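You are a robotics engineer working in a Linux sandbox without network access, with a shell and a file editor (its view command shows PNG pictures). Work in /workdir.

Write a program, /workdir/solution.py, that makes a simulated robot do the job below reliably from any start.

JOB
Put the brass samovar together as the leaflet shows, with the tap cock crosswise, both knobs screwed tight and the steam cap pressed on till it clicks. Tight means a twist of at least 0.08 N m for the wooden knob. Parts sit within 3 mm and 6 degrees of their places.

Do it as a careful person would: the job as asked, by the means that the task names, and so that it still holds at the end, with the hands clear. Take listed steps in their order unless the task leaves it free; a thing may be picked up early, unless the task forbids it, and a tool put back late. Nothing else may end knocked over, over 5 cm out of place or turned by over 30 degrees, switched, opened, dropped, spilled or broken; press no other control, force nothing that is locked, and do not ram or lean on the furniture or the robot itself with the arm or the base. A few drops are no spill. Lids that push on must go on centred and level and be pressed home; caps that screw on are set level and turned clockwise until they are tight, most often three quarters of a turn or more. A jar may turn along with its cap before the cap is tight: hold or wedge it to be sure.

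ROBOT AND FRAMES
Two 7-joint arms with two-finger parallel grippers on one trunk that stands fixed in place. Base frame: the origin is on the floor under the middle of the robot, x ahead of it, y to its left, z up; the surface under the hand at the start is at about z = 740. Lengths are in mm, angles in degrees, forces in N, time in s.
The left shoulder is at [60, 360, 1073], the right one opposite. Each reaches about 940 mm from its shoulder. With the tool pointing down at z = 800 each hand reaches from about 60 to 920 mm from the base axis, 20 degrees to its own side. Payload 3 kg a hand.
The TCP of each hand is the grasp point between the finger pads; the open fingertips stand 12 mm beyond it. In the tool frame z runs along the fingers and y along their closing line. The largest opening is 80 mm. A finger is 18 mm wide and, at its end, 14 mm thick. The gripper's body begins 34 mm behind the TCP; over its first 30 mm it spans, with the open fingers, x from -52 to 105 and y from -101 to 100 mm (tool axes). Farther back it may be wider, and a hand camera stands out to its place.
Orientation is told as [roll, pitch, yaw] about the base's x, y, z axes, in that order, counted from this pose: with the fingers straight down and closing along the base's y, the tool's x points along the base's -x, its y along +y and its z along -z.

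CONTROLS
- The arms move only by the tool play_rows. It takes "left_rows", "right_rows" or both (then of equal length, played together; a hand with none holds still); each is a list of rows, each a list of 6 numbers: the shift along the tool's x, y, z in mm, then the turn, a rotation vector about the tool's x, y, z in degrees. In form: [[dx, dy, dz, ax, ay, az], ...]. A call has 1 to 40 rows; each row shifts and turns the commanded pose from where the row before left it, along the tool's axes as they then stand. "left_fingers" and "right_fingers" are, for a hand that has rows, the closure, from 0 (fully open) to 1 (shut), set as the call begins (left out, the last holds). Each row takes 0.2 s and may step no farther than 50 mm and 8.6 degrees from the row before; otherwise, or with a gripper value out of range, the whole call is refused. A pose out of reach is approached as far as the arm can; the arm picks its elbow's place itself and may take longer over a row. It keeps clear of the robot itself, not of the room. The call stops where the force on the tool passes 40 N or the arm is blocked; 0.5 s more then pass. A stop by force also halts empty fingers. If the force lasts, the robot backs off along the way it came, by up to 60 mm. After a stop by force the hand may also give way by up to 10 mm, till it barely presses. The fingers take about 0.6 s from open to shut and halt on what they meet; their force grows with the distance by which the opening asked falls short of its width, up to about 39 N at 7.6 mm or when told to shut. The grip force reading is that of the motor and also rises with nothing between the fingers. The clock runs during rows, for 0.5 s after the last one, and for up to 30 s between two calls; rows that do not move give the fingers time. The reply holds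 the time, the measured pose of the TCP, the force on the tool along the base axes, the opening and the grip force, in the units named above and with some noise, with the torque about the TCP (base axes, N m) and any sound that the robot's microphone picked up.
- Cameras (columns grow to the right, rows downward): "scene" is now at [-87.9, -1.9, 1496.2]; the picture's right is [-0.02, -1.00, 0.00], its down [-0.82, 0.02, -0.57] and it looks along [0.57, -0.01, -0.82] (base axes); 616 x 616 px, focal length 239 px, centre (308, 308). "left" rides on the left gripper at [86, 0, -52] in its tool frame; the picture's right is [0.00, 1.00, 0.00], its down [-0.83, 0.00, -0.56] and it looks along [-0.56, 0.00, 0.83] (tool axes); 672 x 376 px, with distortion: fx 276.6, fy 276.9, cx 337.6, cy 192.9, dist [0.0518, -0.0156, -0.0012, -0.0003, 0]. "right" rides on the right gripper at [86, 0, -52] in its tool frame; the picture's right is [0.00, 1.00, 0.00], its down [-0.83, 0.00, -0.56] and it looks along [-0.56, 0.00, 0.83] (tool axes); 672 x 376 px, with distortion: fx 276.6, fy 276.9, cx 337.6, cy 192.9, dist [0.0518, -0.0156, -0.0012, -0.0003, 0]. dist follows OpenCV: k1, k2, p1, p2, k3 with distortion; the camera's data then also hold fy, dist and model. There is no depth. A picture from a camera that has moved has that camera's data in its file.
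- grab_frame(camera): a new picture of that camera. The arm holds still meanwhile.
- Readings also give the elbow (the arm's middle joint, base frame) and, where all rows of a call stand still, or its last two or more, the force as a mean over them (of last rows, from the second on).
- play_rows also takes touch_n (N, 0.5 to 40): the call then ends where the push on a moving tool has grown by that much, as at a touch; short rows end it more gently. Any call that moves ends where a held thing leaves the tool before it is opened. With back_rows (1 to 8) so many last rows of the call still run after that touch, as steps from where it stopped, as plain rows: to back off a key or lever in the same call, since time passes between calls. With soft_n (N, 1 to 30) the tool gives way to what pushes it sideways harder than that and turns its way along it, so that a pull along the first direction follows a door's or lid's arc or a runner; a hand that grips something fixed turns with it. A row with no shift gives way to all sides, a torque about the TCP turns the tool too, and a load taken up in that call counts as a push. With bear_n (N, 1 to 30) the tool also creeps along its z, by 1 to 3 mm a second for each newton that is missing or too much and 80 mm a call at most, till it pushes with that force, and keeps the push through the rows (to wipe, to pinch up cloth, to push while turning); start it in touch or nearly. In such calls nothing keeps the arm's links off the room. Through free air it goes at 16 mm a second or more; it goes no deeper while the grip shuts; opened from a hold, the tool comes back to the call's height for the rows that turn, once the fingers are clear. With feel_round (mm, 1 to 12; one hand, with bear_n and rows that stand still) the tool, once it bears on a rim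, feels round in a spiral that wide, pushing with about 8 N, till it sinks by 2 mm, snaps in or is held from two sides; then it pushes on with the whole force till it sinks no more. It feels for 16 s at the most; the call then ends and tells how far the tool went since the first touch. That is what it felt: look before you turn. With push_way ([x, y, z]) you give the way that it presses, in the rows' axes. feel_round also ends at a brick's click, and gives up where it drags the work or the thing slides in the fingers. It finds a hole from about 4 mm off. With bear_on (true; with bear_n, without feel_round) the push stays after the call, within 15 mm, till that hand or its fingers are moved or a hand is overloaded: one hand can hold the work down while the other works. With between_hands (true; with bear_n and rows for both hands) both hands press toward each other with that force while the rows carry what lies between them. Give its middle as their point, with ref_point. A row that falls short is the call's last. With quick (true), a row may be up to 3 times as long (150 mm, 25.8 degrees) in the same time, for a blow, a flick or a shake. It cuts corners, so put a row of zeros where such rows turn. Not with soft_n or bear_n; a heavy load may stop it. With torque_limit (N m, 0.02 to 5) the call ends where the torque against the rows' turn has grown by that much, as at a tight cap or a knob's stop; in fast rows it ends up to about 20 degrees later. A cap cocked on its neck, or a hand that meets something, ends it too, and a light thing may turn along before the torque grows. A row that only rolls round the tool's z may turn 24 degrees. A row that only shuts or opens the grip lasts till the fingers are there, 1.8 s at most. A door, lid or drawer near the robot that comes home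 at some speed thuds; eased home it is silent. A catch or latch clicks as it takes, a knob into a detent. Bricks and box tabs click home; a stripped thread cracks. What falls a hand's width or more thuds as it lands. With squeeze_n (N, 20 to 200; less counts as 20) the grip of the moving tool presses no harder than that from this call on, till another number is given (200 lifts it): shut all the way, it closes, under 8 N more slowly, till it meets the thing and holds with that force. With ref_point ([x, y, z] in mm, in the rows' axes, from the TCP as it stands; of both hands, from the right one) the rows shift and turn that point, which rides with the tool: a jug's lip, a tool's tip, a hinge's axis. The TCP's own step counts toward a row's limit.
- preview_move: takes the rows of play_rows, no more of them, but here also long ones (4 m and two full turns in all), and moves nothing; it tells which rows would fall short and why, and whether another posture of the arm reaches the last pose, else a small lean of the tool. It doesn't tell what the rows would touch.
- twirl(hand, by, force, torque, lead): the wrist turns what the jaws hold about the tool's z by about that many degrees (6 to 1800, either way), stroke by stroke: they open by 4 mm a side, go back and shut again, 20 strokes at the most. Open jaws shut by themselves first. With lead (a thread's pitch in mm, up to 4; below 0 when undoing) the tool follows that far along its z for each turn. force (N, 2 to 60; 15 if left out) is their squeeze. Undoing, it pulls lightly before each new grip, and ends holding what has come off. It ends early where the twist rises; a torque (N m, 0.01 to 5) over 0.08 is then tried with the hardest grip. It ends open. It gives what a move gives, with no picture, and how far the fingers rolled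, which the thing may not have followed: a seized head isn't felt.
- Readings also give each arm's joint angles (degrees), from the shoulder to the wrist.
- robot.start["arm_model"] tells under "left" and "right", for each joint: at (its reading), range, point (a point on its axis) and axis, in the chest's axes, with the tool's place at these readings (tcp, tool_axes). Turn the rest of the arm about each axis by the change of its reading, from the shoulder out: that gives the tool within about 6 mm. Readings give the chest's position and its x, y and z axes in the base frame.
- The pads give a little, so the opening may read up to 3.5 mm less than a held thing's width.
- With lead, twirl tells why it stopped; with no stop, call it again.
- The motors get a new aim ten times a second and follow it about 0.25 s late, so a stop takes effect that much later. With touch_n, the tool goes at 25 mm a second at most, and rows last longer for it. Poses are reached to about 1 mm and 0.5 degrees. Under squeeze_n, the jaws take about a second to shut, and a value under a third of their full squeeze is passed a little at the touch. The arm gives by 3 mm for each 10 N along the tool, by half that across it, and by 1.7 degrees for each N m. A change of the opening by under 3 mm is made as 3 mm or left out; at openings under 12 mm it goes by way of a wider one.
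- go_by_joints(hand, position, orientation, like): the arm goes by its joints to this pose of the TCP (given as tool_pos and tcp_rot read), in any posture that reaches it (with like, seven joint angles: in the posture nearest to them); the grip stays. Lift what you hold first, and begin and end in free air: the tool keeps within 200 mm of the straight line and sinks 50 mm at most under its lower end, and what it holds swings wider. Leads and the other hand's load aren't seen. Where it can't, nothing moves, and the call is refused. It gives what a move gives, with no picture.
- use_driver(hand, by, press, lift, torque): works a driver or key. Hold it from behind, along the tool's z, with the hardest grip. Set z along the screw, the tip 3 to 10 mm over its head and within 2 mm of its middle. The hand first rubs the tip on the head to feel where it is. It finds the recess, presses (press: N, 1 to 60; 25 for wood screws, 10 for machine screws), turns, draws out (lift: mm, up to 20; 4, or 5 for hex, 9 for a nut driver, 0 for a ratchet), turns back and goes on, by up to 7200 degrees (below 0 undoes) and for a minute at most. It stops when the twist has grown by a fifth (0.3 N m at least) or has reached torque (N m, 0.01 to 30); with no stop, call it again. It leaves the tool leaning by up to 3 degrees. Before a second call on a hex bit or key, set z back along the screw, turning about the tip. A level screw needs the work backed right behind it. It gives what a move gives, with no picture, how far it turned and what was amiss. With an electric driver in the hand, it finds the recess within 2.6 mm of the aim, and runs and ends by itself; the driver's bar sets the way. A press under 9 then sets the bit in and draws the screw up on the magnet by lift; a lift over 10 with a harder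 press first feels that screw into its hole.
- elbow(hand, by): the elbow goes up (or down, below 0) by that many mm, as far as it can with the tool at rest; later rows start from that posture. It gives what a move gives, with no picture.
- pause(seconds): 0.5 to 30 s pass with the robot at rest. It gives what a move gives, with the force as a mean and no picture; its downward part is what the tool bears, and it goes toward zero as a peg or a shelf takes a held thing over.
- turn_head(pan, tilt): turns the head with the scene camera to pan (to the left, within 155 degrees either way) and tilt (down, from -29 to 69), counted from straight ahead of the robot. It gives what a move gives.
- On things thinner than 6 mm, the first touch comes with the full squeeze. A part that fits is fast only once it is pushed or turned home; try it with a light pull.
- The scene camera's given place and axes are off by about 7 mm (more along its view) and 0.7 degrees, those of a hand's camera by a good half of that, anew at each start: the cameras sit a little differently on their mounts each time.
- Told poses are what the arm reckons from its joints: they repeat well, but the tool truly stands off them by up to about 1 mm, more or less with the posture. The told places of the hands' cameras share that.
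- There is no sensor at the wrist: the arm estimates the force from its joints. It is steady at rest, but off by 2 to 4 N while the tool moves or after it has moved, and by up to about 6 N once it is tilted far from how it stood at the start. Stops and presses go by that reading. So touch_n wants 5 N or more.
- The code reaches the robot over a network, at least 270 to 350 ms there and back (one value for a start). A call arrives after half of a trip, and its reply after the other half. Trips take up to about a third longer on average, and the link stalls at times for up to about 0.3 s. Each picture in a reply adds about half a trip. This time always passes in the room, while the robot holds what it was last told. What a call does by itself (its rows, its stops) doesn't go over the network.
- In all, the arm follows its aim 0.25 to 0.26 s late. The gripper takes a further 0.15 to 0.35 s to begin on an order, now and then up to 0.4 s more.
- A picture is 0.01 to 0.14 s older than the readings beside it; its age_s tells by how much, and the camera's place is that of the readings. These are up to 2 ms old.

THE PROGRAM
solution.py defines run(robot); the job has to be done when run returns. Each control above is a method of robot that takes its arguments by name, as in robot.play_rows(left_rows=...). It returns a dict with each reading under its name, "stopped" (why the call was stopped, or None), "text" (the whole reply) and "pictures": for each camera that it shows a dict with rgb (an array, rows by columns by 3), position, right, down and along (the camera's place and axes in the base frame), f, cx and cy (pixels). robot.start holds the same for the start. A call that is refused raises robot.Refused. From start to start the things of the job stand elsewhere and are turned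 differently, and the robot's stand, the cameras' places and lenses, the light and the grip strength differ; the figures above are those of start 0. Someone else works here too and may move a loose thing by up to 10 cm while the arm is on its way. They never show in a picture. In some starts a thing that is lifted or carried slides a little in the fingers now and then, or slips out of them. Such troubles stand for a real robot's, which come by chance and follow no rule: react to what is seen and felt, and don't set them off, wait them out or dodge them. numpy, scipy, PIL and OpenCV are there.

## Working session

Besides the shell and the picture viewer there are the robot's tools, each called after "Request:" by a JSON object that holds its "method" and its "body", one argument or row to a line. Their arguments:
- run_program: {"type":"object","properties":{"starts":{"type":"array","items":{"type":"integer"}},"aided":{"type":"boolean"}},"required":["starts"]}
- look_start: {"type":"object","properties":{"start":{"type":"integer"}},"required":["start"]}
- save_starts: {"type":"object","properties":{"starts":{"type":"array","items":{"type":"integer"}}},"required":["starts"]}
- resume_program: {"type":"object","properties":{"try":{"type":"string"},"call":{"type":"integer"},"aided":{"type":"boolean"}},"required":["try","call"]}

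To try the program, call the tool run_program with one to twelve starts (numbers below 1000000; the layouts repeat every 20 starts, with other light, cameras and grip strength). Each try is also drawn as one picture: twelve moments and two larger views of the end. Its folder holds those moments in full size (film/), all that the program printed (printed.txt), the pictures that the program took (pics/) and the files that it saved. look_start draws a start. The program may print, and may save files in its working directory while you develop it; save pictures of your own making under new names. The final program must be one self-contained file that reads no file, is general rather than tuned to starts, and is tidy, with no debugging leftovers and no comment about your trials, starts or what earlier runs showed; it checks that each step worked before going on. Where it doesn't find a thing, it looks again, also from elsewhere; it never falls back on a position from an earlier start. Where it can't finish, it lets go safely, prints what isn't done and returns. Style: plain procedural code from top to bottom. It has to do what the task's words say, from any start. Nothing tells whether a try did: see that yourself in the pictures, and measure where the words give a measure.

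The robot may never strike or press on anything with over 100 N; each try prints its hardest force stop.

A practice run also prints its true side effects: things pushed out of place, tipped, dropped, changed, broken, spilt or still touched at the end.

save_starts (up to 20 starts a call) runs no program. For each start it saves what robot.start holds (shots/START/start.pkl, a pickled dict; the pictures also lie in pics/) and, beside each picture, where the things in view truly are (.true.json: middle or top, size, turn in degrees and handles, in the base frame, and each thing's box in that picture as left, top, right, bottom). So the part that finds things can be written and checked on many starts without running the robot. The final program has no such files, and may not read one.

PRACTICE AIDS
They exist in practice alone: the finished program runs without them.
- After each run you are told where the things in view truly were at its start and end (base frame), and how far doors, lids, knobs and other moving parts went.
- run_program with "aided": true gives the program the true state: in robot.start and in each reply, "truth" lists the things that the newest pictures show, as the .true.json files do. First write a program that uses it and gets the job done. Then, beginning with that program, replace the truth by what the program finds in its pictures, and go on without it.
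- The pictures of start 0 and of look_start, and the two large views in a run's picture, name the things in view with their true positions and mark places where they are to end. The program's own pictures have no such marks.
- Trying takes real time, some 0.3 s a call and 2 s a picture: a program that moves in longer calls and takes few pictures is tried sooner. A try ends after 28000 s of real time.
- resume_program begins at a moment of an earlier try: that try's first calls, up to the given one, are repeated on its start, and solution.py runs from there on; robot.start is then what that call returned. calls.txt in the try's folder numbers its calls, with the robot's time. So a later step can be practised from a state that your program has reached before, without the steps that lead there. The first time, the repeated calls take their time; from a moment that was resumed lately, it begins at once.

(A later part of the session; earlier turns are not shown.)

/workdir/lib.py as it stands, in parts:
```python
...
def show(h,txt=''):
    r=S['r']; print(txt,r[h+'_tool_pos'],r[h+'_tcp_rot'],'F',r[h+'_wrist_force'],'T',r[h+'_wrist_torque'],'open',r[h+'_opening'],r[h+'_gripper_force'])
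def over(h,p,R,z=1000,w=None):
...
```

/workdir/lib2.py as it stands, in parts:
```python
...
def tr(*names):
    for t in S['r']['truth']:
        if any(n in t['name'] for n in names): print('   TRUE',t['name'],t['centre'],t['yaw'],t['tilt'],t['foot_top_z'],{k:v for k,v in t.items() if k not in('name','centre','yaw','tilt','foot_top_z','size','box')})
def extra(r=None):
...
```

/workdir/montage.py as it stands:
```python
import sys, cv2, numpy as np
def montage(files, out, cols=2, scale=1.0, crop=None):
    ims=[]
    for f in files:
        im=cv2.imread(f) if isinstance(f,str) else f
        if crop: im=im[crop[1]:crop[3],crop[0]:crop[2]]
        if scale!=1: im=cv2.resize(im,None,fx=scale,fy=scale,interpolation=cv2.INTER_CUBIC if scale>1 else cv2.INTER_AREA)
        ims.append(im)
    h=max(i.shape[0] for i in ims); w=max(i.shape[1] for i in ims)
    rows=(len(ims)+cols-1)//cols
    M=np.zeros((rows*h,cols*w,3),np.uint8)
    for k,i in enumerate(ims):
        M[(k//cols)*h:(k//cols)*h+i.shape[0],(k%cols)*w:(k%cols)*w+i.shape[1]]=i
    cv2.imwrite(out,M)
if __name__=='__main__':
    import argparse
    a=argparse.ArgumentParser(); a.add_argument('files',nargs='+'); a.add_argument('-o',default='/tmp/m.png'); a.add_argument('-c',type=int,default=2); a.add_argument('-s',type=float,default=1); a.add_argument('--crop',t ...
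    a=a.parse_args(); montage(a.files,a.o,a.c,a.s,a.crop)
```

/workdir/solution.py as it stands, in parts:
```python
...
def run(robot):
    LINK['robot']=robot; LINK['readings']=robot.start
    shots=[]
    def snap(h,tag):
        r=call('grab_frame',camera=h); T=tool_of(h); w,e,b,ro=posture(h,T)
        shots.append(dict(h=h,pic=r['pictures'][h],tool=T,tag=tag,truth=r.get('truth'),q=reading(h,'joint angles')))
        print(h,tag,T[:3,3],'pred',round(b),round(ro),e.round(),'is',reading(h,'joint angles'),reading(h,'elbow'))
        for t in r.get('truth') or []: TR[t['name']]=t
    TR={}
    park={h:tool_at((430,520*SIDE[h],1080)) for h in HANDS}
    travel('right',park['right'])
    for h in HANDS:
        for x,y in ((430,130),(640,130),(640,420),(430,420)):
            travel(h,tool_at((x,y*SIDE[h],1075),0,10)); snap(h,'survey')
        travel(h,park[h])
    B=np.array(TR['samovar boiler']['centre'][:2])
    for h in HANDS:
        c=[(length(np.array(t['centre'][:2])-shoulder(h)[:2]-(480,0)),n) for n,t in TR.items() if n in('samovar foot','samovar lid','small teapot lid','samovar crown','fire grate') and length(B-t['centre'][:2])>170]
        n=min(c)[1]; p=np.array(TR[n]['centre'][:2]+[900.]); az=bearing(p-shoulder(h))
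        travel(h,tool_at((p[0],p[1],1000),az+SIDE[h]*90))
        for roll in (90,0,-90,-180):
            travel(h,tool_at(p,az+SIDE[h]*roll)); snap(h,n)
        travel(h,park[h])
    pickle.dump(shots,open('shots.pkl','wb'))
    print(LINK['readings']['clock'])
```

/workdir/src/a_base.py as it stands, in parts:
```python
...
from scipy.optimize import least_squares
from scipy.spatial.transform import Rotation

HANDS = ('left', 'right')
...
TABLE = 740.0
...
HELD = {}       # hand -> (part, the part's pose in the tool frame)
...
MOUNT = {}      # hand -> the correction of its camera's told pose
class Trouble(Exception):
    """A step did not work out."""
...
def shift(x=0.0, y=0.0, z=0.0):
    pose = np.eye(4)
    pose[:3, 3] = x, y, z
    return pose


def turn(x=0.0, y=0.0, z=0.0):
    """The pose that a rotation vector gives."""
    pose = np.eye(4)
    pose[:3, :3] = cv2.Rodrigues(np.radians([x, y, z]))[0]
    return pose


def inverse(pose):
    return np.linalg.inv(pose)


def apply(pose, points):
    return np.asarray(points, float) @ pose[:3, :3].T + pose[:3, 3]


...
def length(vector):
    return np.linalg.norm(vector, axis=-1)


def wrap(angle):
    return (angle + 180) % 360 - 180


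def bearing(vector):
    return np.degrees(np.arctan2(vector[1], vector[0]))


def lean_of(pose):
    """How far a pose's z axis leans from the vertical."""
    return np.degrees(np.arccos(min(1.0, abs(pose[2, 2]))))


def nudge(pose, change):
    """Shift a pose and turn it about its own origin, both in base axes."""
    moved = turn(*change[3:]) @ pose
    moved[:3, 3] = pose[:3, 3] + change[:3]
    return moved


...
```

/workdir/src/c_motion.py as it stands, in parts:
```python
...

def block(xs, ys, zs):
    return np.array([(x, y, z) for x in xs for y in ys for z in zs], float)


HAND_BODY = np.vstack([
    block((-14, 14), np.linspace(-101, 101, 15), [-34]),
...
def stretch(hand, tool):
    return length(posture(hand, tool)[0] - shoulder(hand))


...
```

View /tmp/m.png

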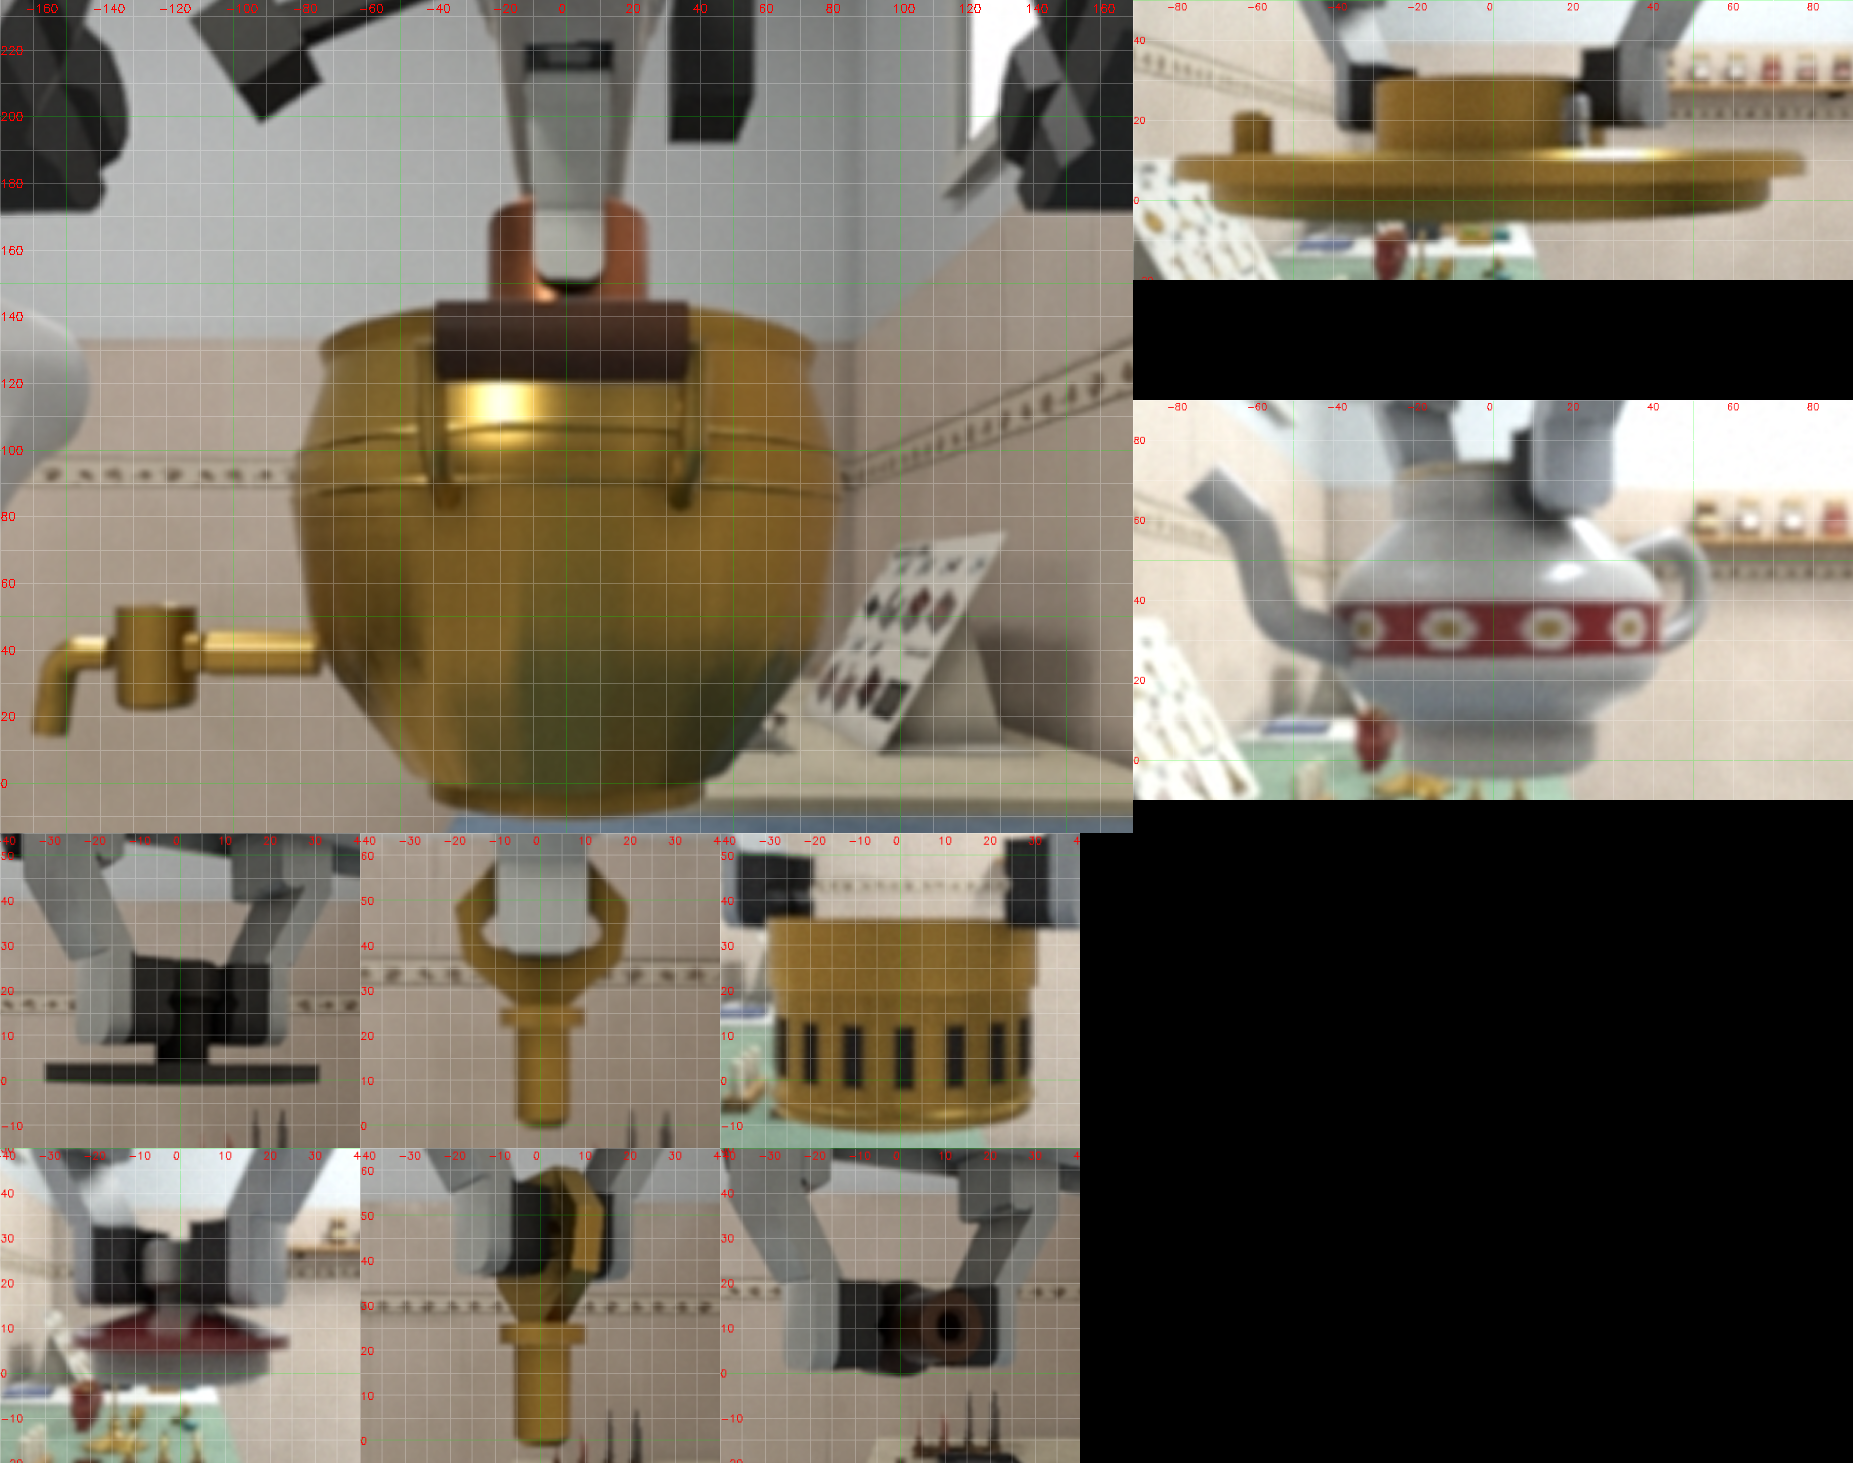

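```bash
cd /workdir/src && sed -i 's/^from scipy.spatial.transform import Rotation/from scipy.spatial import ConvexHull\nfrom scipy.spatial.transform import Rotation/' a_base.py && cat > b_parts.py <<'E'

# ---------------------------------------------------------------- the parts' shapes

def block(xs, ys, zs):
    return np.array([(x, y, z) for x in xs for y in ys for z in zs], float)


def lathe(*profile, x=0.0, y=0.0):
    """Points on a turned surface, from (radius, height) pairs."""
    count = 48 if max(radius for radius, _ in profile) > 15 else 24
    angles = np.linspace(0, 2 * np.pi, count, endpoint=False)
    return np.array([(x + radius * np.cos(a), y + radius * np.sin(a), z)
                     for radius, z in profile for a in angles])


def disc(radius, z, x=0.0):
    return lathe((radius, z), (radius, z + 0.1), x=x)


def rod(start, end, radius):
    axis = np.subtract(end, start)
    ring = lathe((radius, 0))[::2, :2] @ np.linalg.svd([axis])[2][1:]
    return np.vstack([ring + start, ring + end])


def piece(colour, points, label=''):
    """A convex piece of one colour; a hole is a dark disc."""
    faces = np.unique(ConvexHull(points).equations.round(3), axis=0)
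    return {'colour': colour, 'points': points, 'faces': faces, 'label': label}


# Every part stands on its origin. On the finished samovar all x axes point the way of the tap.
SHAPES = {
    'foot': [piece('brass', lathe((66.5, 0), (66.5, 7.5), (38, 27))),
             piece('brass', lathe((36, 24), (36, 62))),
             piece('hole', disc(31.5, 62))],
    'grate': [piece('iron', lathe((30, 0), (30, 3.5))),
              piece('iron', lathe((6, 3), (7.5, 18), (7.5, 26)))],
    'boiler': [piece('brass', lathe((41, 0), (48, 8), (69, 42), (77, 72), (78, 92), (72, 125))),
               piece('copper', lathe((23.7, 120), (23.7, 168)), 'chimney'),
               piece('hole', disc(20.3, 168), 'chimney'),
               piece('brass', rod((68, 0, 40), (114, 0, 40), 6.3)),
               piece('brass', lathe((11.5, 23), (11.5, 52.5), x=124), 'socket'),
               piece('hole', disc(7.5, 52.5, x=124), 'socket'),
               piece('brass', rod((134, 0, 39), (150, 0, 37), 5)),
               piece('brass', rod((151, 0, 37), (155, 0, 15), 5)),
               piece('wood', rod((-22, 108, 117), (22, 108, 117), 8)),
               piece('wood', rod((-22, -108, 117), (22, -108, 117), 8))],
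    'cock': [piece('brass', lathe((6, 0), (6, 22))),
             piece('brass', lathe((9.5, 22), (9.5, 26))),
             piece('brass', np.array([(x, side * y, z) for x in (-3, 3) for side in (-1, 1)
                                      for y, z in ((6, 26), (17, 36), (19, 48), (10, 58))], float))],
    'lid': [piece('brass', lathe((66, 0), (74, 6), (74, 10.5))),
            piece('brass', lathe((28, 10), (28, 29))),
            piece('steel', lathe((2.5, 11), (2.5, 22), y=59), 'stud 1'),
            piece('steel', lathe((2.5, 11), (2.5, 22), y=-59), 'stud 2'),
            piece('brass', lathe((4.5, 11), (4.5, 21), x=-58), 'vent'),
            piece('hole', disc(2.2, 21, x=-58), 'vent')],
    'knob': [piece('wood', lathe((7, 0), (7, 13))),
             piece('wood', lathe((7, 12), (10.5, 19), (10.2, 31), (7, 34.7)))],
    'cap': [piece('copper', lathe((8, 0), (8, 16.5), (2.5, 19.5))),
            piece('copper', lathe((2.4, 19), (2.4, 23.3)))],
    'crown': [piece('brass', lathe((29, 0), (29.7, 26), (29.7, 40))),
              piece('hole', disc(19.4, 29))],
    'teapot': [piece('china', lathe((23.5, 0), (23.5, 11))),
               piece('china', lathe((24, 10), (37, 20), (40, 34), (36, 47), (24, 60))),
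               piece('china', lathe((24, 58), (24, 72))),
               piece('hole', disc(20.7, 72)),
               piece('china', rod((0, -36, 29), (0, -56, 39), 6)),
               piece('china', rod((0, -56, 39), (0, -63, 60), 5.3)),
               piece('china', rod((0, -63, 60), (0, -73, 69), 4.5)),
               piece('china', rod((0, 34, 50), (0, 56, 53), 3.8)),
               piece('china', rod((0, 56, 53), (0, 65, 42), 3.8)),
               piece('china', rod((0, 65, 42), (0, 52, 28), 3.8))],
    'teapot lid': [piece('china', lathe((19.5, 0), (19.5, 6))),
                   piece('red', lathe((24.5, 6), (24.5, 8.5), (6, 15))),
                   piece('china', lathe((5, 15), (7.5, 20), (7.5, 28), (5, 30)))],
    'block': [piece('wood', block((-22, 22), (-22, 22), (0, 30)))],
}

# How a part rests on the table, and for finding it: colour, height and radius of its bulk, yaws.
LYING = {'knob': shift(z=10.5) @ turn(y=92) @ shift(z=-19),
         'cap': shift(z=8) @ turn(y=90) @ shift(z=-10)}
BULK = {'boiler': ('brass', 80, 70, range(0, 360, 8)),
        'lid': ('brass', 10, 68, [0]),
        'foot': ('brass', 12, 58, [0]),
        'teapot': ('china', 42, 34, range(0, 360, 10)),
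        'block': ('wood', 25, 20, range(0, 90, 15)),
        'crown': ('brass', 25, 28, [0]),
        'grate': ('iron', 3, 28, [0]),
        'teapot lid': ('red', 9, 22, [0]),
        'cock': ('brass', 40, 9, range(0, 180, 15)),
        'knob': ('wood', 10, 9, range(0, 360, 20)),
        'cap': ('copper', 8, 7, range(0, 360, 20))}


def kind(part):
    return part.rstrip(' 12')


def resting(part, x, y, yaw):
    return shift(x, y, TABLE) @ turn(z=yaw) @ LYING.get(kind(part), np.eye(4))

E
cat > b_vision.py <<'E'

# ---------------------------------------------------------------- pictures

def ramp(values, low, high):
    return np.clip((values - low) / (high - low), 0, 1)


def finger_pieces(width):
    inner = width / 2
    pad = block((-11, 11), (inner - 0.5, inner + 15), (-10, 13))
    stalk = np.vstack([block((-11, 11), (inner + 4, inner + 16), [-7]),
                       block((-15, 15), (inner + 12, inner + 30), [-36])])
    return [piece('finger', points * (1, side, 1)) for points in (pad, stalk) for side in (1, -1)]


def make_view(hand, picture, tool, width):
    """A picture with its colour features: signed ones for edges, memberships for areas."""
    smooth = cv2.GaussianBlur(picture['rgb'].astype(np.float32), (0, 0), 0.8) + 6
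    red, green, blue = smooth.transpose(2, 0, 1)
    yellow, ruddy = (red - blue) / (red + blue), (red - green) / (red + green)
    bluish = (yellow < -0.09) & (ruddy < -0.04) & (green < blue)
    level = np.median(green[bluish]) if bluish.mean() > 0.02 else np.median(green)
    tint = np.median(yellow[bluish]) if bluish.mean() > 0.02 else -0.2
    light, warmth = green / level, yellow - tint
    grey = ramp(warmth, 0.08, 0.14) * ramp(yellow, 0.2, 0.14) * ramp(ruddy, -0.08, -0.05)
    wood = ramp(yellow, 0.02, 0.12) * ramp(ruddy / np.maximum(yellow, 0.05), 0.3, 0.42)
    red_part = ramp(ruddy, 0.1, 0.2) * ramp(ruddy / np.maximum(yellow, 0.05), 0.7, 0.9)
    brass = ramp(yellow, 0.1, 0.22) * ramp(ruddy / np.maximum(yellow, 0.05), 0.5, 0.38)
    darkness = -0.3 * np.log(light)
    axes = np.linalg.svd(np.array([picture['right'], picture['down'], picture['along']], float).T)
    camera = shift(*picture['position'])
    camera[:3, :3] = axes[0] @ axes[2]
    return {'hand': hand, 'picture': picture, 'camera': camera, 'tool': tool,
            'fingers': [(part, tool) for part in finger_pieces(width)],
            'edges': {'brass': yellow, 'steel': -yellow, 'iron': darkness + warmth / 2, 'hole': darkness,
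                      'wood': 1.5 * ruddy, 'copper': 1.5 * ruddy, 'red': ruddy,
                      'china': 0.35 * np.log(np.minimum(red, blue))},
            'areas': {'brass': brass, 'wood': wood * (1 - red_part), 'copper': wood, 'red': red_part,
                      'iron': ramp(warmth, 0.06, 0.14) * ramp(yellow, 0.2, 0.12) * ramp(light, 0.95, 0.75),
                      'china': np.maximum(grey * ramp(light, 0.5, 0.8), red_part / 2),
                      'table': ramp(warmth, 0.15, 0.08) * ramp(green / blue, 1.02, 0.96)}}


def camera_of(view):
    return view['camera'] @ MOUNT.get(view['hand'], np.eye(4))


def project(view, points, camera=None):
    """Pixel places of points; those that are out of the lens's field land far outside."""
    picture = view['picture']
    local = apply(inverse(camera_of(view) if camera is None else camera), points)
    depth = np.maximum(local[..., 2], 1.0)
    x, y = local[..., 0] / depth, local[..., 1] / depth
    k1, k2, p1, p2, k3 = picture['dist']
    square = np.minimum(x * x + y * y, 2.6)
    gain = 1 + square * (k1 + square * (k2 + square * k3))
    cross = np.clip(2 * x * y, -3, 3)
    u = x * gain + p1 * cross + p2 * (square + 2 * np.minimum(x * x, 3))
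    v = y * gain + p2 * cross + p1 * (square + 2 * np.minimum(y * y, 3))
    pixels = np.stack([picture['f'] * u + picture['cx'], picture['fy'] * v + picture['cy']], -1)
    return np.clip(pixels, -4000, 4000)


def sample(image, pixels):
    """Values of an image at pixel places, 0 outside it."""
    return map_coordinates(image, [pixels[..., 1], pixels[..., 0]], order=1)


def pieces_of(poses):
    return [(shape, pose) for part, pose in poses.items() for shape in SHAPES[kind(part)]]


def cover(view, pieces, margin=0):
    """The pixels that the pieces cover."""
    mask = np.zeros(view['picture']['rgb'].shape[:2], np.uint8)
    for shape, pose in pieces:
        pixels = project(view, apply(pose, shape['points'])).round().astype(np.int32)
        if np.abs(pixels).max() < 4000:
            cv2.fillConvexPoly(mask, cv2.convexHull(pixels), 1)
    return cv2.dilate(mask, np.ones((2 * margin + 1,) * 2, np.uint8)).astype(np.float32)


def hidden(points, eye, shape, pose):
    """Which points a convex piece hides from the eye."""
    local = apply(inverse(pose), np.vstack([points, eye]))
    heights = local @ shape['faces'][:, :3].T + shape['faces'][:, 3] + 0.8
    start, end = heights[:-1], heights[-1]
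    crossing = start / (start - end + 1e-9)
    enter = np.where(start > 0, np.where(end < 0, crossing, 2), 0).max(1)
    return enter < np.where((start <= 0) & (end > 0), crossing, 1).min(1)


def contour(view, shape, pose, spacing):
    """Points along a piece's outline in the part's frame, their pixels and outward normals."""
    pixels = project(view, apply(pose, shape['points']))
    ring = cv2.convexHull(pixels.astype(np.float32), returnPoints=False)[:, 0]
    ring = np.append(ring, ring[0])
    sides = np.diff(pixels[ring], axis=0)
    way = np.append(0, np.cumsum(length(sides)))
    stops = np.linspace(0, way[-1], int(np.clip(way[-1] / spacing, 12, 90)), endpoint=False)
    points = np.stack([np.interp(stops, way, column) for column in shape['points'][ring].T], -1)
    sides = sides[np.clip(np.searchsorted(way, stops, 'right') - 1, 0, len(sides) - 1)]
    normals = np.c_[sides[:, 1], -sides[:, 0]] / np.maximum(length(sides), 1e-6)[:, None]
    return points, project(view, apply(pose, points)), normals


def in_picture(view, pixels, margin):
    height, width = view['picture']['rgb'].shape[:2]
    return ((pixels > margin) & (pixels < (width - 1 - margin, height - 1 - margin))).all(-1)


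# ---------------------------------------------------------------- fitting shapes to edges

def outline(view, part, poses, labels=None):
    """The stretches of a part's outline that can be seen, piece by piece."""
    eye = camera_of(view)[:3, 3]
    near = {name: pose for name, pose in poses.items() if length(pose[:2, 3] - poses[part][:2, 3]) < 300}
    others = pieces_of(near) + view['fingers']
    spots = [project(view, apply(pose, shape['points'])) for shape, pose in others]
    fingers = cover(view, view['fingers'], 2)
    stretches = []
    for shape in SHAPES[kind(part)]:
        if labels and shape['label'] not in labels:
            continue
        points, pixels, normals = contour(view, shape, poses[part], 2.5)
        seen = in_picture(view, pixels, 5)
        if not seen.any():
            continue
        world = apply(poses[part], points)
        low, high = pixels.min(0) - 3, pixels.max(0) + 3
        alike = []
        for (other, pose), spot in zip(others, spots):
            if (other is shape and pose is poses[part]) or (spot.min(0) > high).any() or (spot.max(0) < low).any():
                continue
            if other['colour'] == shape['colour']:
                alike.append((other, pose))
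            if not (shape['colour'] == 'hole' and pose is poses[part]):
                seen &= ~hidden(world, eye, other, pose)
        behind = np.maximum(cover(view, alike), fingers if part in dict(HELD.values()) else 0)
        seen &= sample(behind, pixels + 2.5 * normals) < 0.3
        if seen.any():
            stretches.append((shape['colour'], points[seen], pixels[seen], normals[seen]))
    return stretches


def find_edges(view, stretches, reach):
    """The steepest fall of each piece's colour across its outline: points, edge pixels, normals."""
    steps = np.arange(-reach - 1.5, reach + 1.51, 0.5)
    found = [np.zeros((0, 7))]
    for colour, points, pixels, normals in stretches:
        profile = sample(view['edges'][colour], pixels[:, None] + steps[:, None] * normals[:, None])
        fall, places = profile[:, :-4] - profile[:, 4:], steps[2:-2]
        best = (fall * (1 - 0.3 * (places / reach) ** 2))[:, 1:-1].argmax(1) + 1
        before, peak, after = (fall[np.arange(len(best)), best + k] for k in (-1, 0, 1))
        offsets = places[best] + 0.25 * (before - after) / np.minimum(before - 2 * peak + after, -1e-6)
        good = (peak > 0.045) & (np.abs(offsets - places[best]) < 0.5) & in_picture(view, pixels, reach + 2)
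        found.append(np.c_[points, pixels + offsets[:, None] * normals, normals][good])
    found = np.vstack(found)
    return found[:, :3], found[:, 3:5], found[:, 5:]


def refine(poses, freedom, views, reaches=(6, 4, 2.5, 2), labels=None, tune=()):
    """Fit poses to the edges in the views, and with tune also those hands' camera mounts.

    freedom gives each fitted part's likely error along and about the base axes (0: fixed).
    Returns the poses and, for each fitted part, the share of its outline that lies on edges.
    """
    poses, first = dict(poses), dict(poses)
    spread = np.array(list(freedom.values()) + [(3, 3, 8, 0.5, 0.5, 0.5)] * len(tune), float)
    slots = {name: index for index, name in enumerate([*freedom, *tune])}
    mounts = {hand: MOUNT.get(hand, np.eye(4)) for hand in HANDS}

    def unpack(values):
        changes = np.zeros(spread.shape)
        changes[spread > 0] = values[1:] * spread[spread > 0]
        return ({part: nudge(first[part], changes[slots[part]]) for part in freedom},
                {hand: mounts[hand] @ nudge(np.eye(4), changes[slots[hand]]) for hand in tune})

    def misfits(values):
        trial, tuned = unpack(values)
        return [((project(view, apply(trial[part], points),
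                          view['camera'] @ tuned.get(view['hand'], mounts[view['hand']])) - pixels)
                 * normals).sum(1) + 0.15 * values[0] for part, view, points, pixels, normals in marks]

    values = np.zeros(1 + np.count_nonzero(spread))
    for reach in reaches:
        marks, counts = [], dict.fromkeys(freedom, 0)
        for part in freedom:
            for view in views:
                stretches = outline(view, part, poses, labels)
                counts[part] += sum(len(stretch[1]) for stretch in stretches)
                marks.append((part, view, *find_edges(view, stretches, reach)))
        scale = max(0.4, reach / 5)
        for _ in range(3):
            errors = np.concatenate(misfits(values))
            slopes = np.array([np.concatenate(misfits(values + step)) - errors
                               for step in np.eye(len(values)) * 0.01]).T / 0.01
            weights = 0.5 / (scale ** 2 + errors ** 2)
            values = values - np.linalg.solve(slopes.T * weights @ slopes + np.eye(len(values)),
                                              slopes.T * weights @ errors + values)
        trial, tuned = unpack(values)
        poses.update(trial)
        MOUNT.update(tuned)
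    shares = dict.fromkeys(freedom, 0.0)
    for mark, errors in zip(marks, misfits(values)):
        shares[mark[0]] += np.count_nonzero(np.abs(errors) < 1.2) / (counts[mark[0]] + 8)
    return poses, shares


# ---------------------------------------------------------------- finding parts by colour

def free_pixels(view, poses):
    return 1 - cover(view, pieces_of(poses) + view['fingers'], 3)


def match(part, trials, shifts, views, frees, depth):
    """The best of the trial poses and shifts, by the part's colour inside its outline and none outside."""
    best = (0.0, trials[0])
    shapes = [shape for shape in SHAPES[kind(part)] if shape['colour'] not in ('hole', 'steel')]
    for pose in trials:
        total, weight = np.zeros(len(shifts)), np.full(len(shifts), 6.0)
        for view, free in zip(views, frees):
            own = cover(view, [(shape, pose) for shape in shapes])
            for shape in shapes:
                points, pixels, normals = contour(view, shape, pose, 2 * depth)
                keep = sample(own, pixels + 2 * normals) < 0.5
                inward = min(depth, np.ptp(pixels, axis=0).min() / 3)
                pixels = project(view, apply(pose, points[keep])[None] + shifts[:, None])
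                inside, outside = pixels - inward * normals[keep], pixels + depth * normals[keep]
                valid = sample(free, inside) * sample(free, outside)
                fits = sample(view['areas'][shape['colour']], inside) * sample(view['areas']['table'], outside)
                total += (valid * fits).sum(1)
                weight += valid.sum(1)
        index = (total / weight).argmax()
        if total[index] / weight[index] > best[0]:
            best = (total[index] / weight[index], shift(*shifts[index]) @ pose)
    return best


def grid(radius, count):
    return block(np.linspace(-radius, radius, count), np.linspace(-radius, radius, count), [0])


GROUND = np.stack(np.meshgrid(np.arange(240, 1140, 4.0), np.arange(-760, 800, 4.0), [0.0],
                              indexing='ij'), -1)[:, :, 0]


def ground_map(views, frees, colour, height):
    """For each spot of the table, how much the views show a colour at that height, and how many see it."""
    total, weight = 0, 0
    for view, free in zip(views, frees):
        pixels = project(view, GROUND + (0, 0, TABLE + height))
        valid = sample(free, pixels)
        total, weight = total + valid * sample(view['areas'][colour], pixels), weight + valid
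    return total / (weight + 0.2), weight


def table_top(views):
    """The spots of the ground grid that lie on the table."""
    share, weight = ground_map(views, [free_pixels(view, {}) for view in views], 'table', 0)
    plain = cv2.morphologyEx((share * weight > 0.6).astype(np.uint8), cv2.MORPH_OPEN, np.ones((7, 7), np.uint8))
    _, labels, stats, _ = cv2.connectedComponentsWithStats(plain)
    if len(stats) < 2:
        raise Trouble('the table is not to be seen')
    spots = np.argwhere(labels == 1 + stats[1:, cv2.CC_STAT_AREA].argmax())[:, ::-1]
    return cv2.fillConvexPoly(np.zeros_like(plain), cv2.convexHull(spots.astype(np.int32)), 1) > 0


def search(part, views, known, region):
    """Look for a part within a region of the table, apart from the known ones: its score and pose."""
    colour, height, radius, yaws = BULK[kind(part)]
    frees = [free_pixels(view, known) for view in views]
    heat = cv2.GaussianBlur(ground_map(views, frees, colour, height)[0] * region, (0, 0), radius / 7)
    best = (0.0, None)
    for _ in range(6):
        x, y, _ = GROUND[np.unravel_index(heat.argmax(), heat.shape)]
        if heat.max() < 0.15:
            break
        heat[length(GROUND - (x, y, 0)) < 1.3 * radius + 10] = 0
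        centre = np.array([x, y, TABLE + height])
        order = sorted((length(camera_of(view)[:3, 3] - centre), index) for index, view in enumerate(views)
                       if in_picture(view, project(view, centre), 10))
        chosen = [index for _, index in order[:3]]
        some = [views[index] for index in chosen], [frees[index] for index in chosen]
        span = 7 + radius / 3
        rough = [resting(part, x, y, yaw) for yaw in yaws[::1 if radius < 15 else 4]]
        score, pose = match(part, rough, grid(span, 9), *some, 2 + span / 6)
        if score > best[0] / 2 and score > 0.15:
            x, y = (pose @ inverse(resting(part, 0, 0, 0)))[:2, 3]
            fine = [resting(part, x, y, yaw) for yaw in yaws]
            best = max(best, match(part, fine, grid(span / 4, 5), *some, 2.2), key=lambda found: found[0])
    return best

E
cd /workdir; cat > build.py <<'E'
import sys,glob
src=''.join(open(f).read() for f in sorted(glob.glob('/workdir/src/[a-e]_*.py')))
src=src.rstrip('\n')+'\n'
open('/workdir/core.py','w').write(src)
if len(sys.argv)>1:
    tail=''.join(open(f).read() for f in sys.argv[1:] if f!='final')
    open('/workdir/solution.py','w').write(src+('\n\n'+tail if tail else ''))
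E
python3 - <<'E'
import re
s=open('/workdir/src/c_motion.py').read()
s=s.replace('''def block(xs, ys, zs):
    return np.array([(x, y, z) for x in xs for y in ys for z in zs], float)


''','')
open('/workdir/src/c_motion.py','w').write(s)
E
cat > dev.py <<'E'
import pickle,time,sys,glob
from core import *
from montage import montage
np.set_printoptions(precision=2,suppress=True,linewidth=200)
NAMES={'samovar foot':'foot','fire grate':'grate','samovar boiler':'boiler','tap cock':'cock','samovar lid':'lid','samovar crown':'crown','small teapot':'teapot','small teapot lid':'teapot lid','wooden knob':'knob','steam cap':'cap'}
def true_pose(t):
    k=NAMES[t['name']]; c=np.array(t['centre']); yaw=t['yaw']; z=t['foot_top_z'][0]
    if k in LYING and t['tilt']>45:
        return shift(*c)@turn(z=yaw)@turn(y=t['tilt'])@shift(z=-t['size'][2]/2)
    off,d={'boiler':(-40.3,-90),'lid':(0,-90),'cock':(0,90),'teapot':(0,270)}.get(k,(0,0))
    T=shift(c[0],c[1],c[2]-t['size'][2]/2)@turn(z=yaw+d)@shift(x=off)
    return T@shift(y=3.7) if k=='teapot' else T
def truths(lists):
    out={}
    for l in lists:
        for t in l or []:
            if t['name'] in NAMES:
                k=NAMES[t['name']]; T=true_pose(t)
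                if k=='knob':
                    k='knob 1' if 'knob 1' not in out or length(out['knob 1'][:3,3]-T[:3,3])<8 else 'knob 2'
                out[k]=T
    return out
def old_tool(s): return s['tool'] if 'tool' in s else np.vstack([np.c_[s['pose'][1],s['pose'][0]],[0,0,0,1]])
def load(f):
    sh=pickle.load(open(f,'rb')); vs=[]
    for s in sh:
        w=s.get('width', s['r'][s['h']+'_opening'] if 'r' in s else 80)
        v=make_view(s['h'],s['pic'],old_tool(s),w); v['tag']=s['tag']; v['truth']=s.get('truth'); vs.append(v)
    return vs
def draw(view,poses,parts=None,scale=2,crop=None,reach=3,labels=None,txt='',fingers=False):
    im=cv2.resize(np.ascontiguousarray(view['picture']['rgb'][:,:,::-1]),None,fx=scale,fy=scale,interpolation=cv2.INTER_CUBIC)
    allp=[]
    for p in parts or poses:
        st=outline(view,p,poses,labels)
        for c,P,uv,n in st:
            allp.append(uv)
            for q in (uv+.5)*scale-.5: cv2.circle(im,tuple(int(round(v)) for v in q),1 if scale>1.5 else 0,(0,255,0),-1)
        if reach:
            P,uv,n=find_edges(view,st,reach)
            for q in (uv+.5)*scale-.5: cv2.circle(im,tuple(int(round(v)) for v in q),1 if scale>3 else 0,(255,0,255),-1)
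    if fingers:
        m=cv2.resize(cover(view,view['fingers']),None,fx=scale,fy=scale); cs,_=cv2.findContours((m>.5).astype(np.uint8),0,1); cv2.drawContours(im,cs,-1,(0,255,255),1)
    if crop:
        c=(np.vstack(allp).min(0)+np.vstack(allp).max(0))/2*scale if allp else np.array([336,188.])*scale
        im=cv2.getRectSubPix(im,(crop,crop),tuple(np.round(c)+.5))
    im=cv2.rotate(im,cv2.ROTATE_180); cv2.putText(im,txt,(3,14),0,0.45,(0,255,255),1)
    return im
def yaw_of(k,T): return bearing(T[:3,2]) if k in LYING and lean_of(T)>45 else bearing(T[:3,0])
def diff(k,T,G):
    m=[0,0,{'knob':17,'cap':11}.get(k,0)]
    d=apply(T,m)-apply(G,m); y=wrap(yaw_of(k,T)-yaw_of(k,G))
    if k=='cock': y=wrap(2*y)/2
    if k in('foot','grate','crown','teapot lid'): y=0
    return np.r_[d,y]
E
cat > t1.py <<'E'
from dev import *
for s in range(int(sys.argv[1]),int(sys.argv[2])):
    vs=load(f'runs/012_start{s}/shots.pkl'); G=truths(v['truth'] for v in vs); sv=vs[:8]
    t=time.time(); reg=table_top(sv); known={}; out=''
    for p in ['boiler','lid','foot','teapot','block','crown','grate','teapot lid','cock','knob 1','knob 2','cap']:
        sc,T=search(p,sv,known,reg)
        if T is None: out+=f' {p}:NONE'; continue
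        known[p]=T; k=kind(p)
        ds=[diff(k,T,g) for n,g in G.items() if kind(n)==k]
        d=min(ds,key=lambda d:length(d[:2])) if ds else np.zeros(4)
        out+=f' {p[:2]+p[-1]}:{sc:.2f}/{length(d[:2]):.0f}/{d[3]:.0f}'
    print(s,f'{time.time()-t:.0f}s',out)
E
python3 build.py; export OMP_NUM_THREADS=1; (python3 t1.py 100 106 > /tmp/o1 2>&1 & python3 t1.py 106 112 >/tmp/o2 2>&1; wait); cat /tmp/o1 /tmp/o2
```

```text
100 7s  bor:0.33/3/-3 lid:0.38/8/93 fot:0.59/1/0 tet:0.20/419/-88 blk:0.73/0/0 crn:0.48/1/0 gre:0.63/0/0 ted:0.63/6/0 cok:0.46/2/-5 kn1:0.62/3/-4 kn2:0.59/1/-10 cap:0.64/1/8
101 7s  bor:0.28/5/2 lid:0.75/5/118 fot:0.59/2/0 tet:0.19/468/36 blk:0.54/0/0 crn:0.62/5/0 gre:0.59/3/0 ted:0.63/4/0 cok:0.42/3/-8 kn1:0.59/2/-2 kn2:0.57/4/-6 cap:0.62/4/5
102 5s  bor:0.24/1/2 lid:0.74/4/-8 fot:0.71/3/0 tet:0.22/405/152 blk:0.66/0/0 crn:0.38/6/0 gre:0.82/4/0 ted:0.61/4/0 cok:0.55/4/-5 kn1:0.53/5/-2 kn2:0.49/5/1 cap:0.52/3/-6
103 6s  bor:0.24/6/-2 lid:0.58/9/156 fot:0.48/8/0 tet:0.13/343/-28 blk:0.40/0/0 crn:0.35/10/0 gre:0.63/7/0 ted:0.67/13/0 cok:0.30/9/0 kn1:0.49/9/8 kn2:0.36/12/-8 cap:0.38/11/-171
104 7s  bor:0.26/7/-0 lid:0.60/3/176 fot:0.61/8/0 tet:0.26/538/2 blk:0.63/0/0 crn:0.45/2/0 gre:0.71/7/0 ted:0.78/2/0 cok:0.31/7/4 kn1:0.53/5/0 kn2:0.49/5/-0 cap:0.39/7/1
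105 6s  bor:0.32/9/-4 lid:0.62/6/-180 fot:0.54/7/0 tet:0.17/394/137 blk:0.81/0/0 crn:0.53/4/0 gre:0.62/9/0 ted:0.50/6/0 cok:0.50/8/3 kn1:0.44/9/-3 kn2:0.39/9/-11 cap:0.41/9/15
106 5s  bor:0.24/3/-76 lid:0.94/4/-3 fot:0.73/5/0 tet:0.22/465/-98 blk:0.70/0/0 crn:0.52/8/0 gre:0.76/4/0 ted:0.62/5/0 cok:0.23/312/50 kn1:0.73/4/-2 kn2:0.64/5/3 cap:0.61/5/-5
107 7s  bor:0.25/4/-2 lid:0.85/5/89 fot:0.51/1/0 tet:0.18/551/-30 blk:0.52/0/0 crn:0.49/5/0 gre:0.76/0/0 ted:0.46/7/0 cok:0.54/3/6 kn1:0.55/6/-8 kn2:0.54/7/-5 cap:0.49/1/-4
108 7s  bor:0.27/7/-0 lid:0.54/3/-91 fot:0.64/3/0 tet:0.24/420/108 blk:0.65/0/0 crn:0.50/4/0 gre:0.81/4/0 ted:0.59/4/0 cok:0.59/2/-6 kn1:0.57/4/5 kn2:0.53/5/10 cap:0.73/3/-5
109 6s  bor:0.27/7/-4 lid:0.61/7/71 fot:0.58/4/0 tet:0.24/138/-155 blk:0.63/0/0 crn:0.41/8/0 gre:0.93/2/0 ted:0.50/6/0 cok:0.45/2/-5 kn1:0.51/2/6 kn2:0.44/2/7 cap:0.52/9/-6
110 6s  bor:0.30/7/2 lid:0.64/2/120 fot:0.65/4/0 tet:0.30/510/-94 blk:0.50/0/0 crn:0.53/2/0 gre:0.66/4/0 ted:0.71/1/0 cok:0.43/3/5 kn1:0.68/3/-9 kn2:0.63/2/-10 cap:0.66/4/8
111 7s  bor:0.23/6/-3 lid:0.62/4/117 fot:0.77/1/0 tet:0.27/462/-131 blk:0.36/0/0 crn:0.50/2/0 gre:0.81/1/0 ted:0.56/2/0 cok:0.44/1/7 kn1:0.73/1/2 kn2:0.70/0/-5 cap:0.57/3/-12
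```

```bash
cd /workdir; cat > t2.py <<'E'
from dev import *
ims=[]
for s,i in ((100,1),(100,5),(106,2)):
    vs=load(f'runs/012_start{s}/shots.pkl'); G=truths(v['truth'] for v in vs); v=vs[i]
    ims.append(draw(v,G,scale=1,reach=0,fingers=True))
    A=v['areas']
    ims.append(cv2.rotate((np.dstack([A['table'],A['china'],A['iron']])*255).astype(np.uint8),1))
    ims.append(cv2.rotate((np.dstack([A['red'],A['brass'],A['wood']])*255).astype(np.uint8),1))
montage(ims,'/tmp/m.png',3)
E
python3 t2.py
```

```text
(no output)
```

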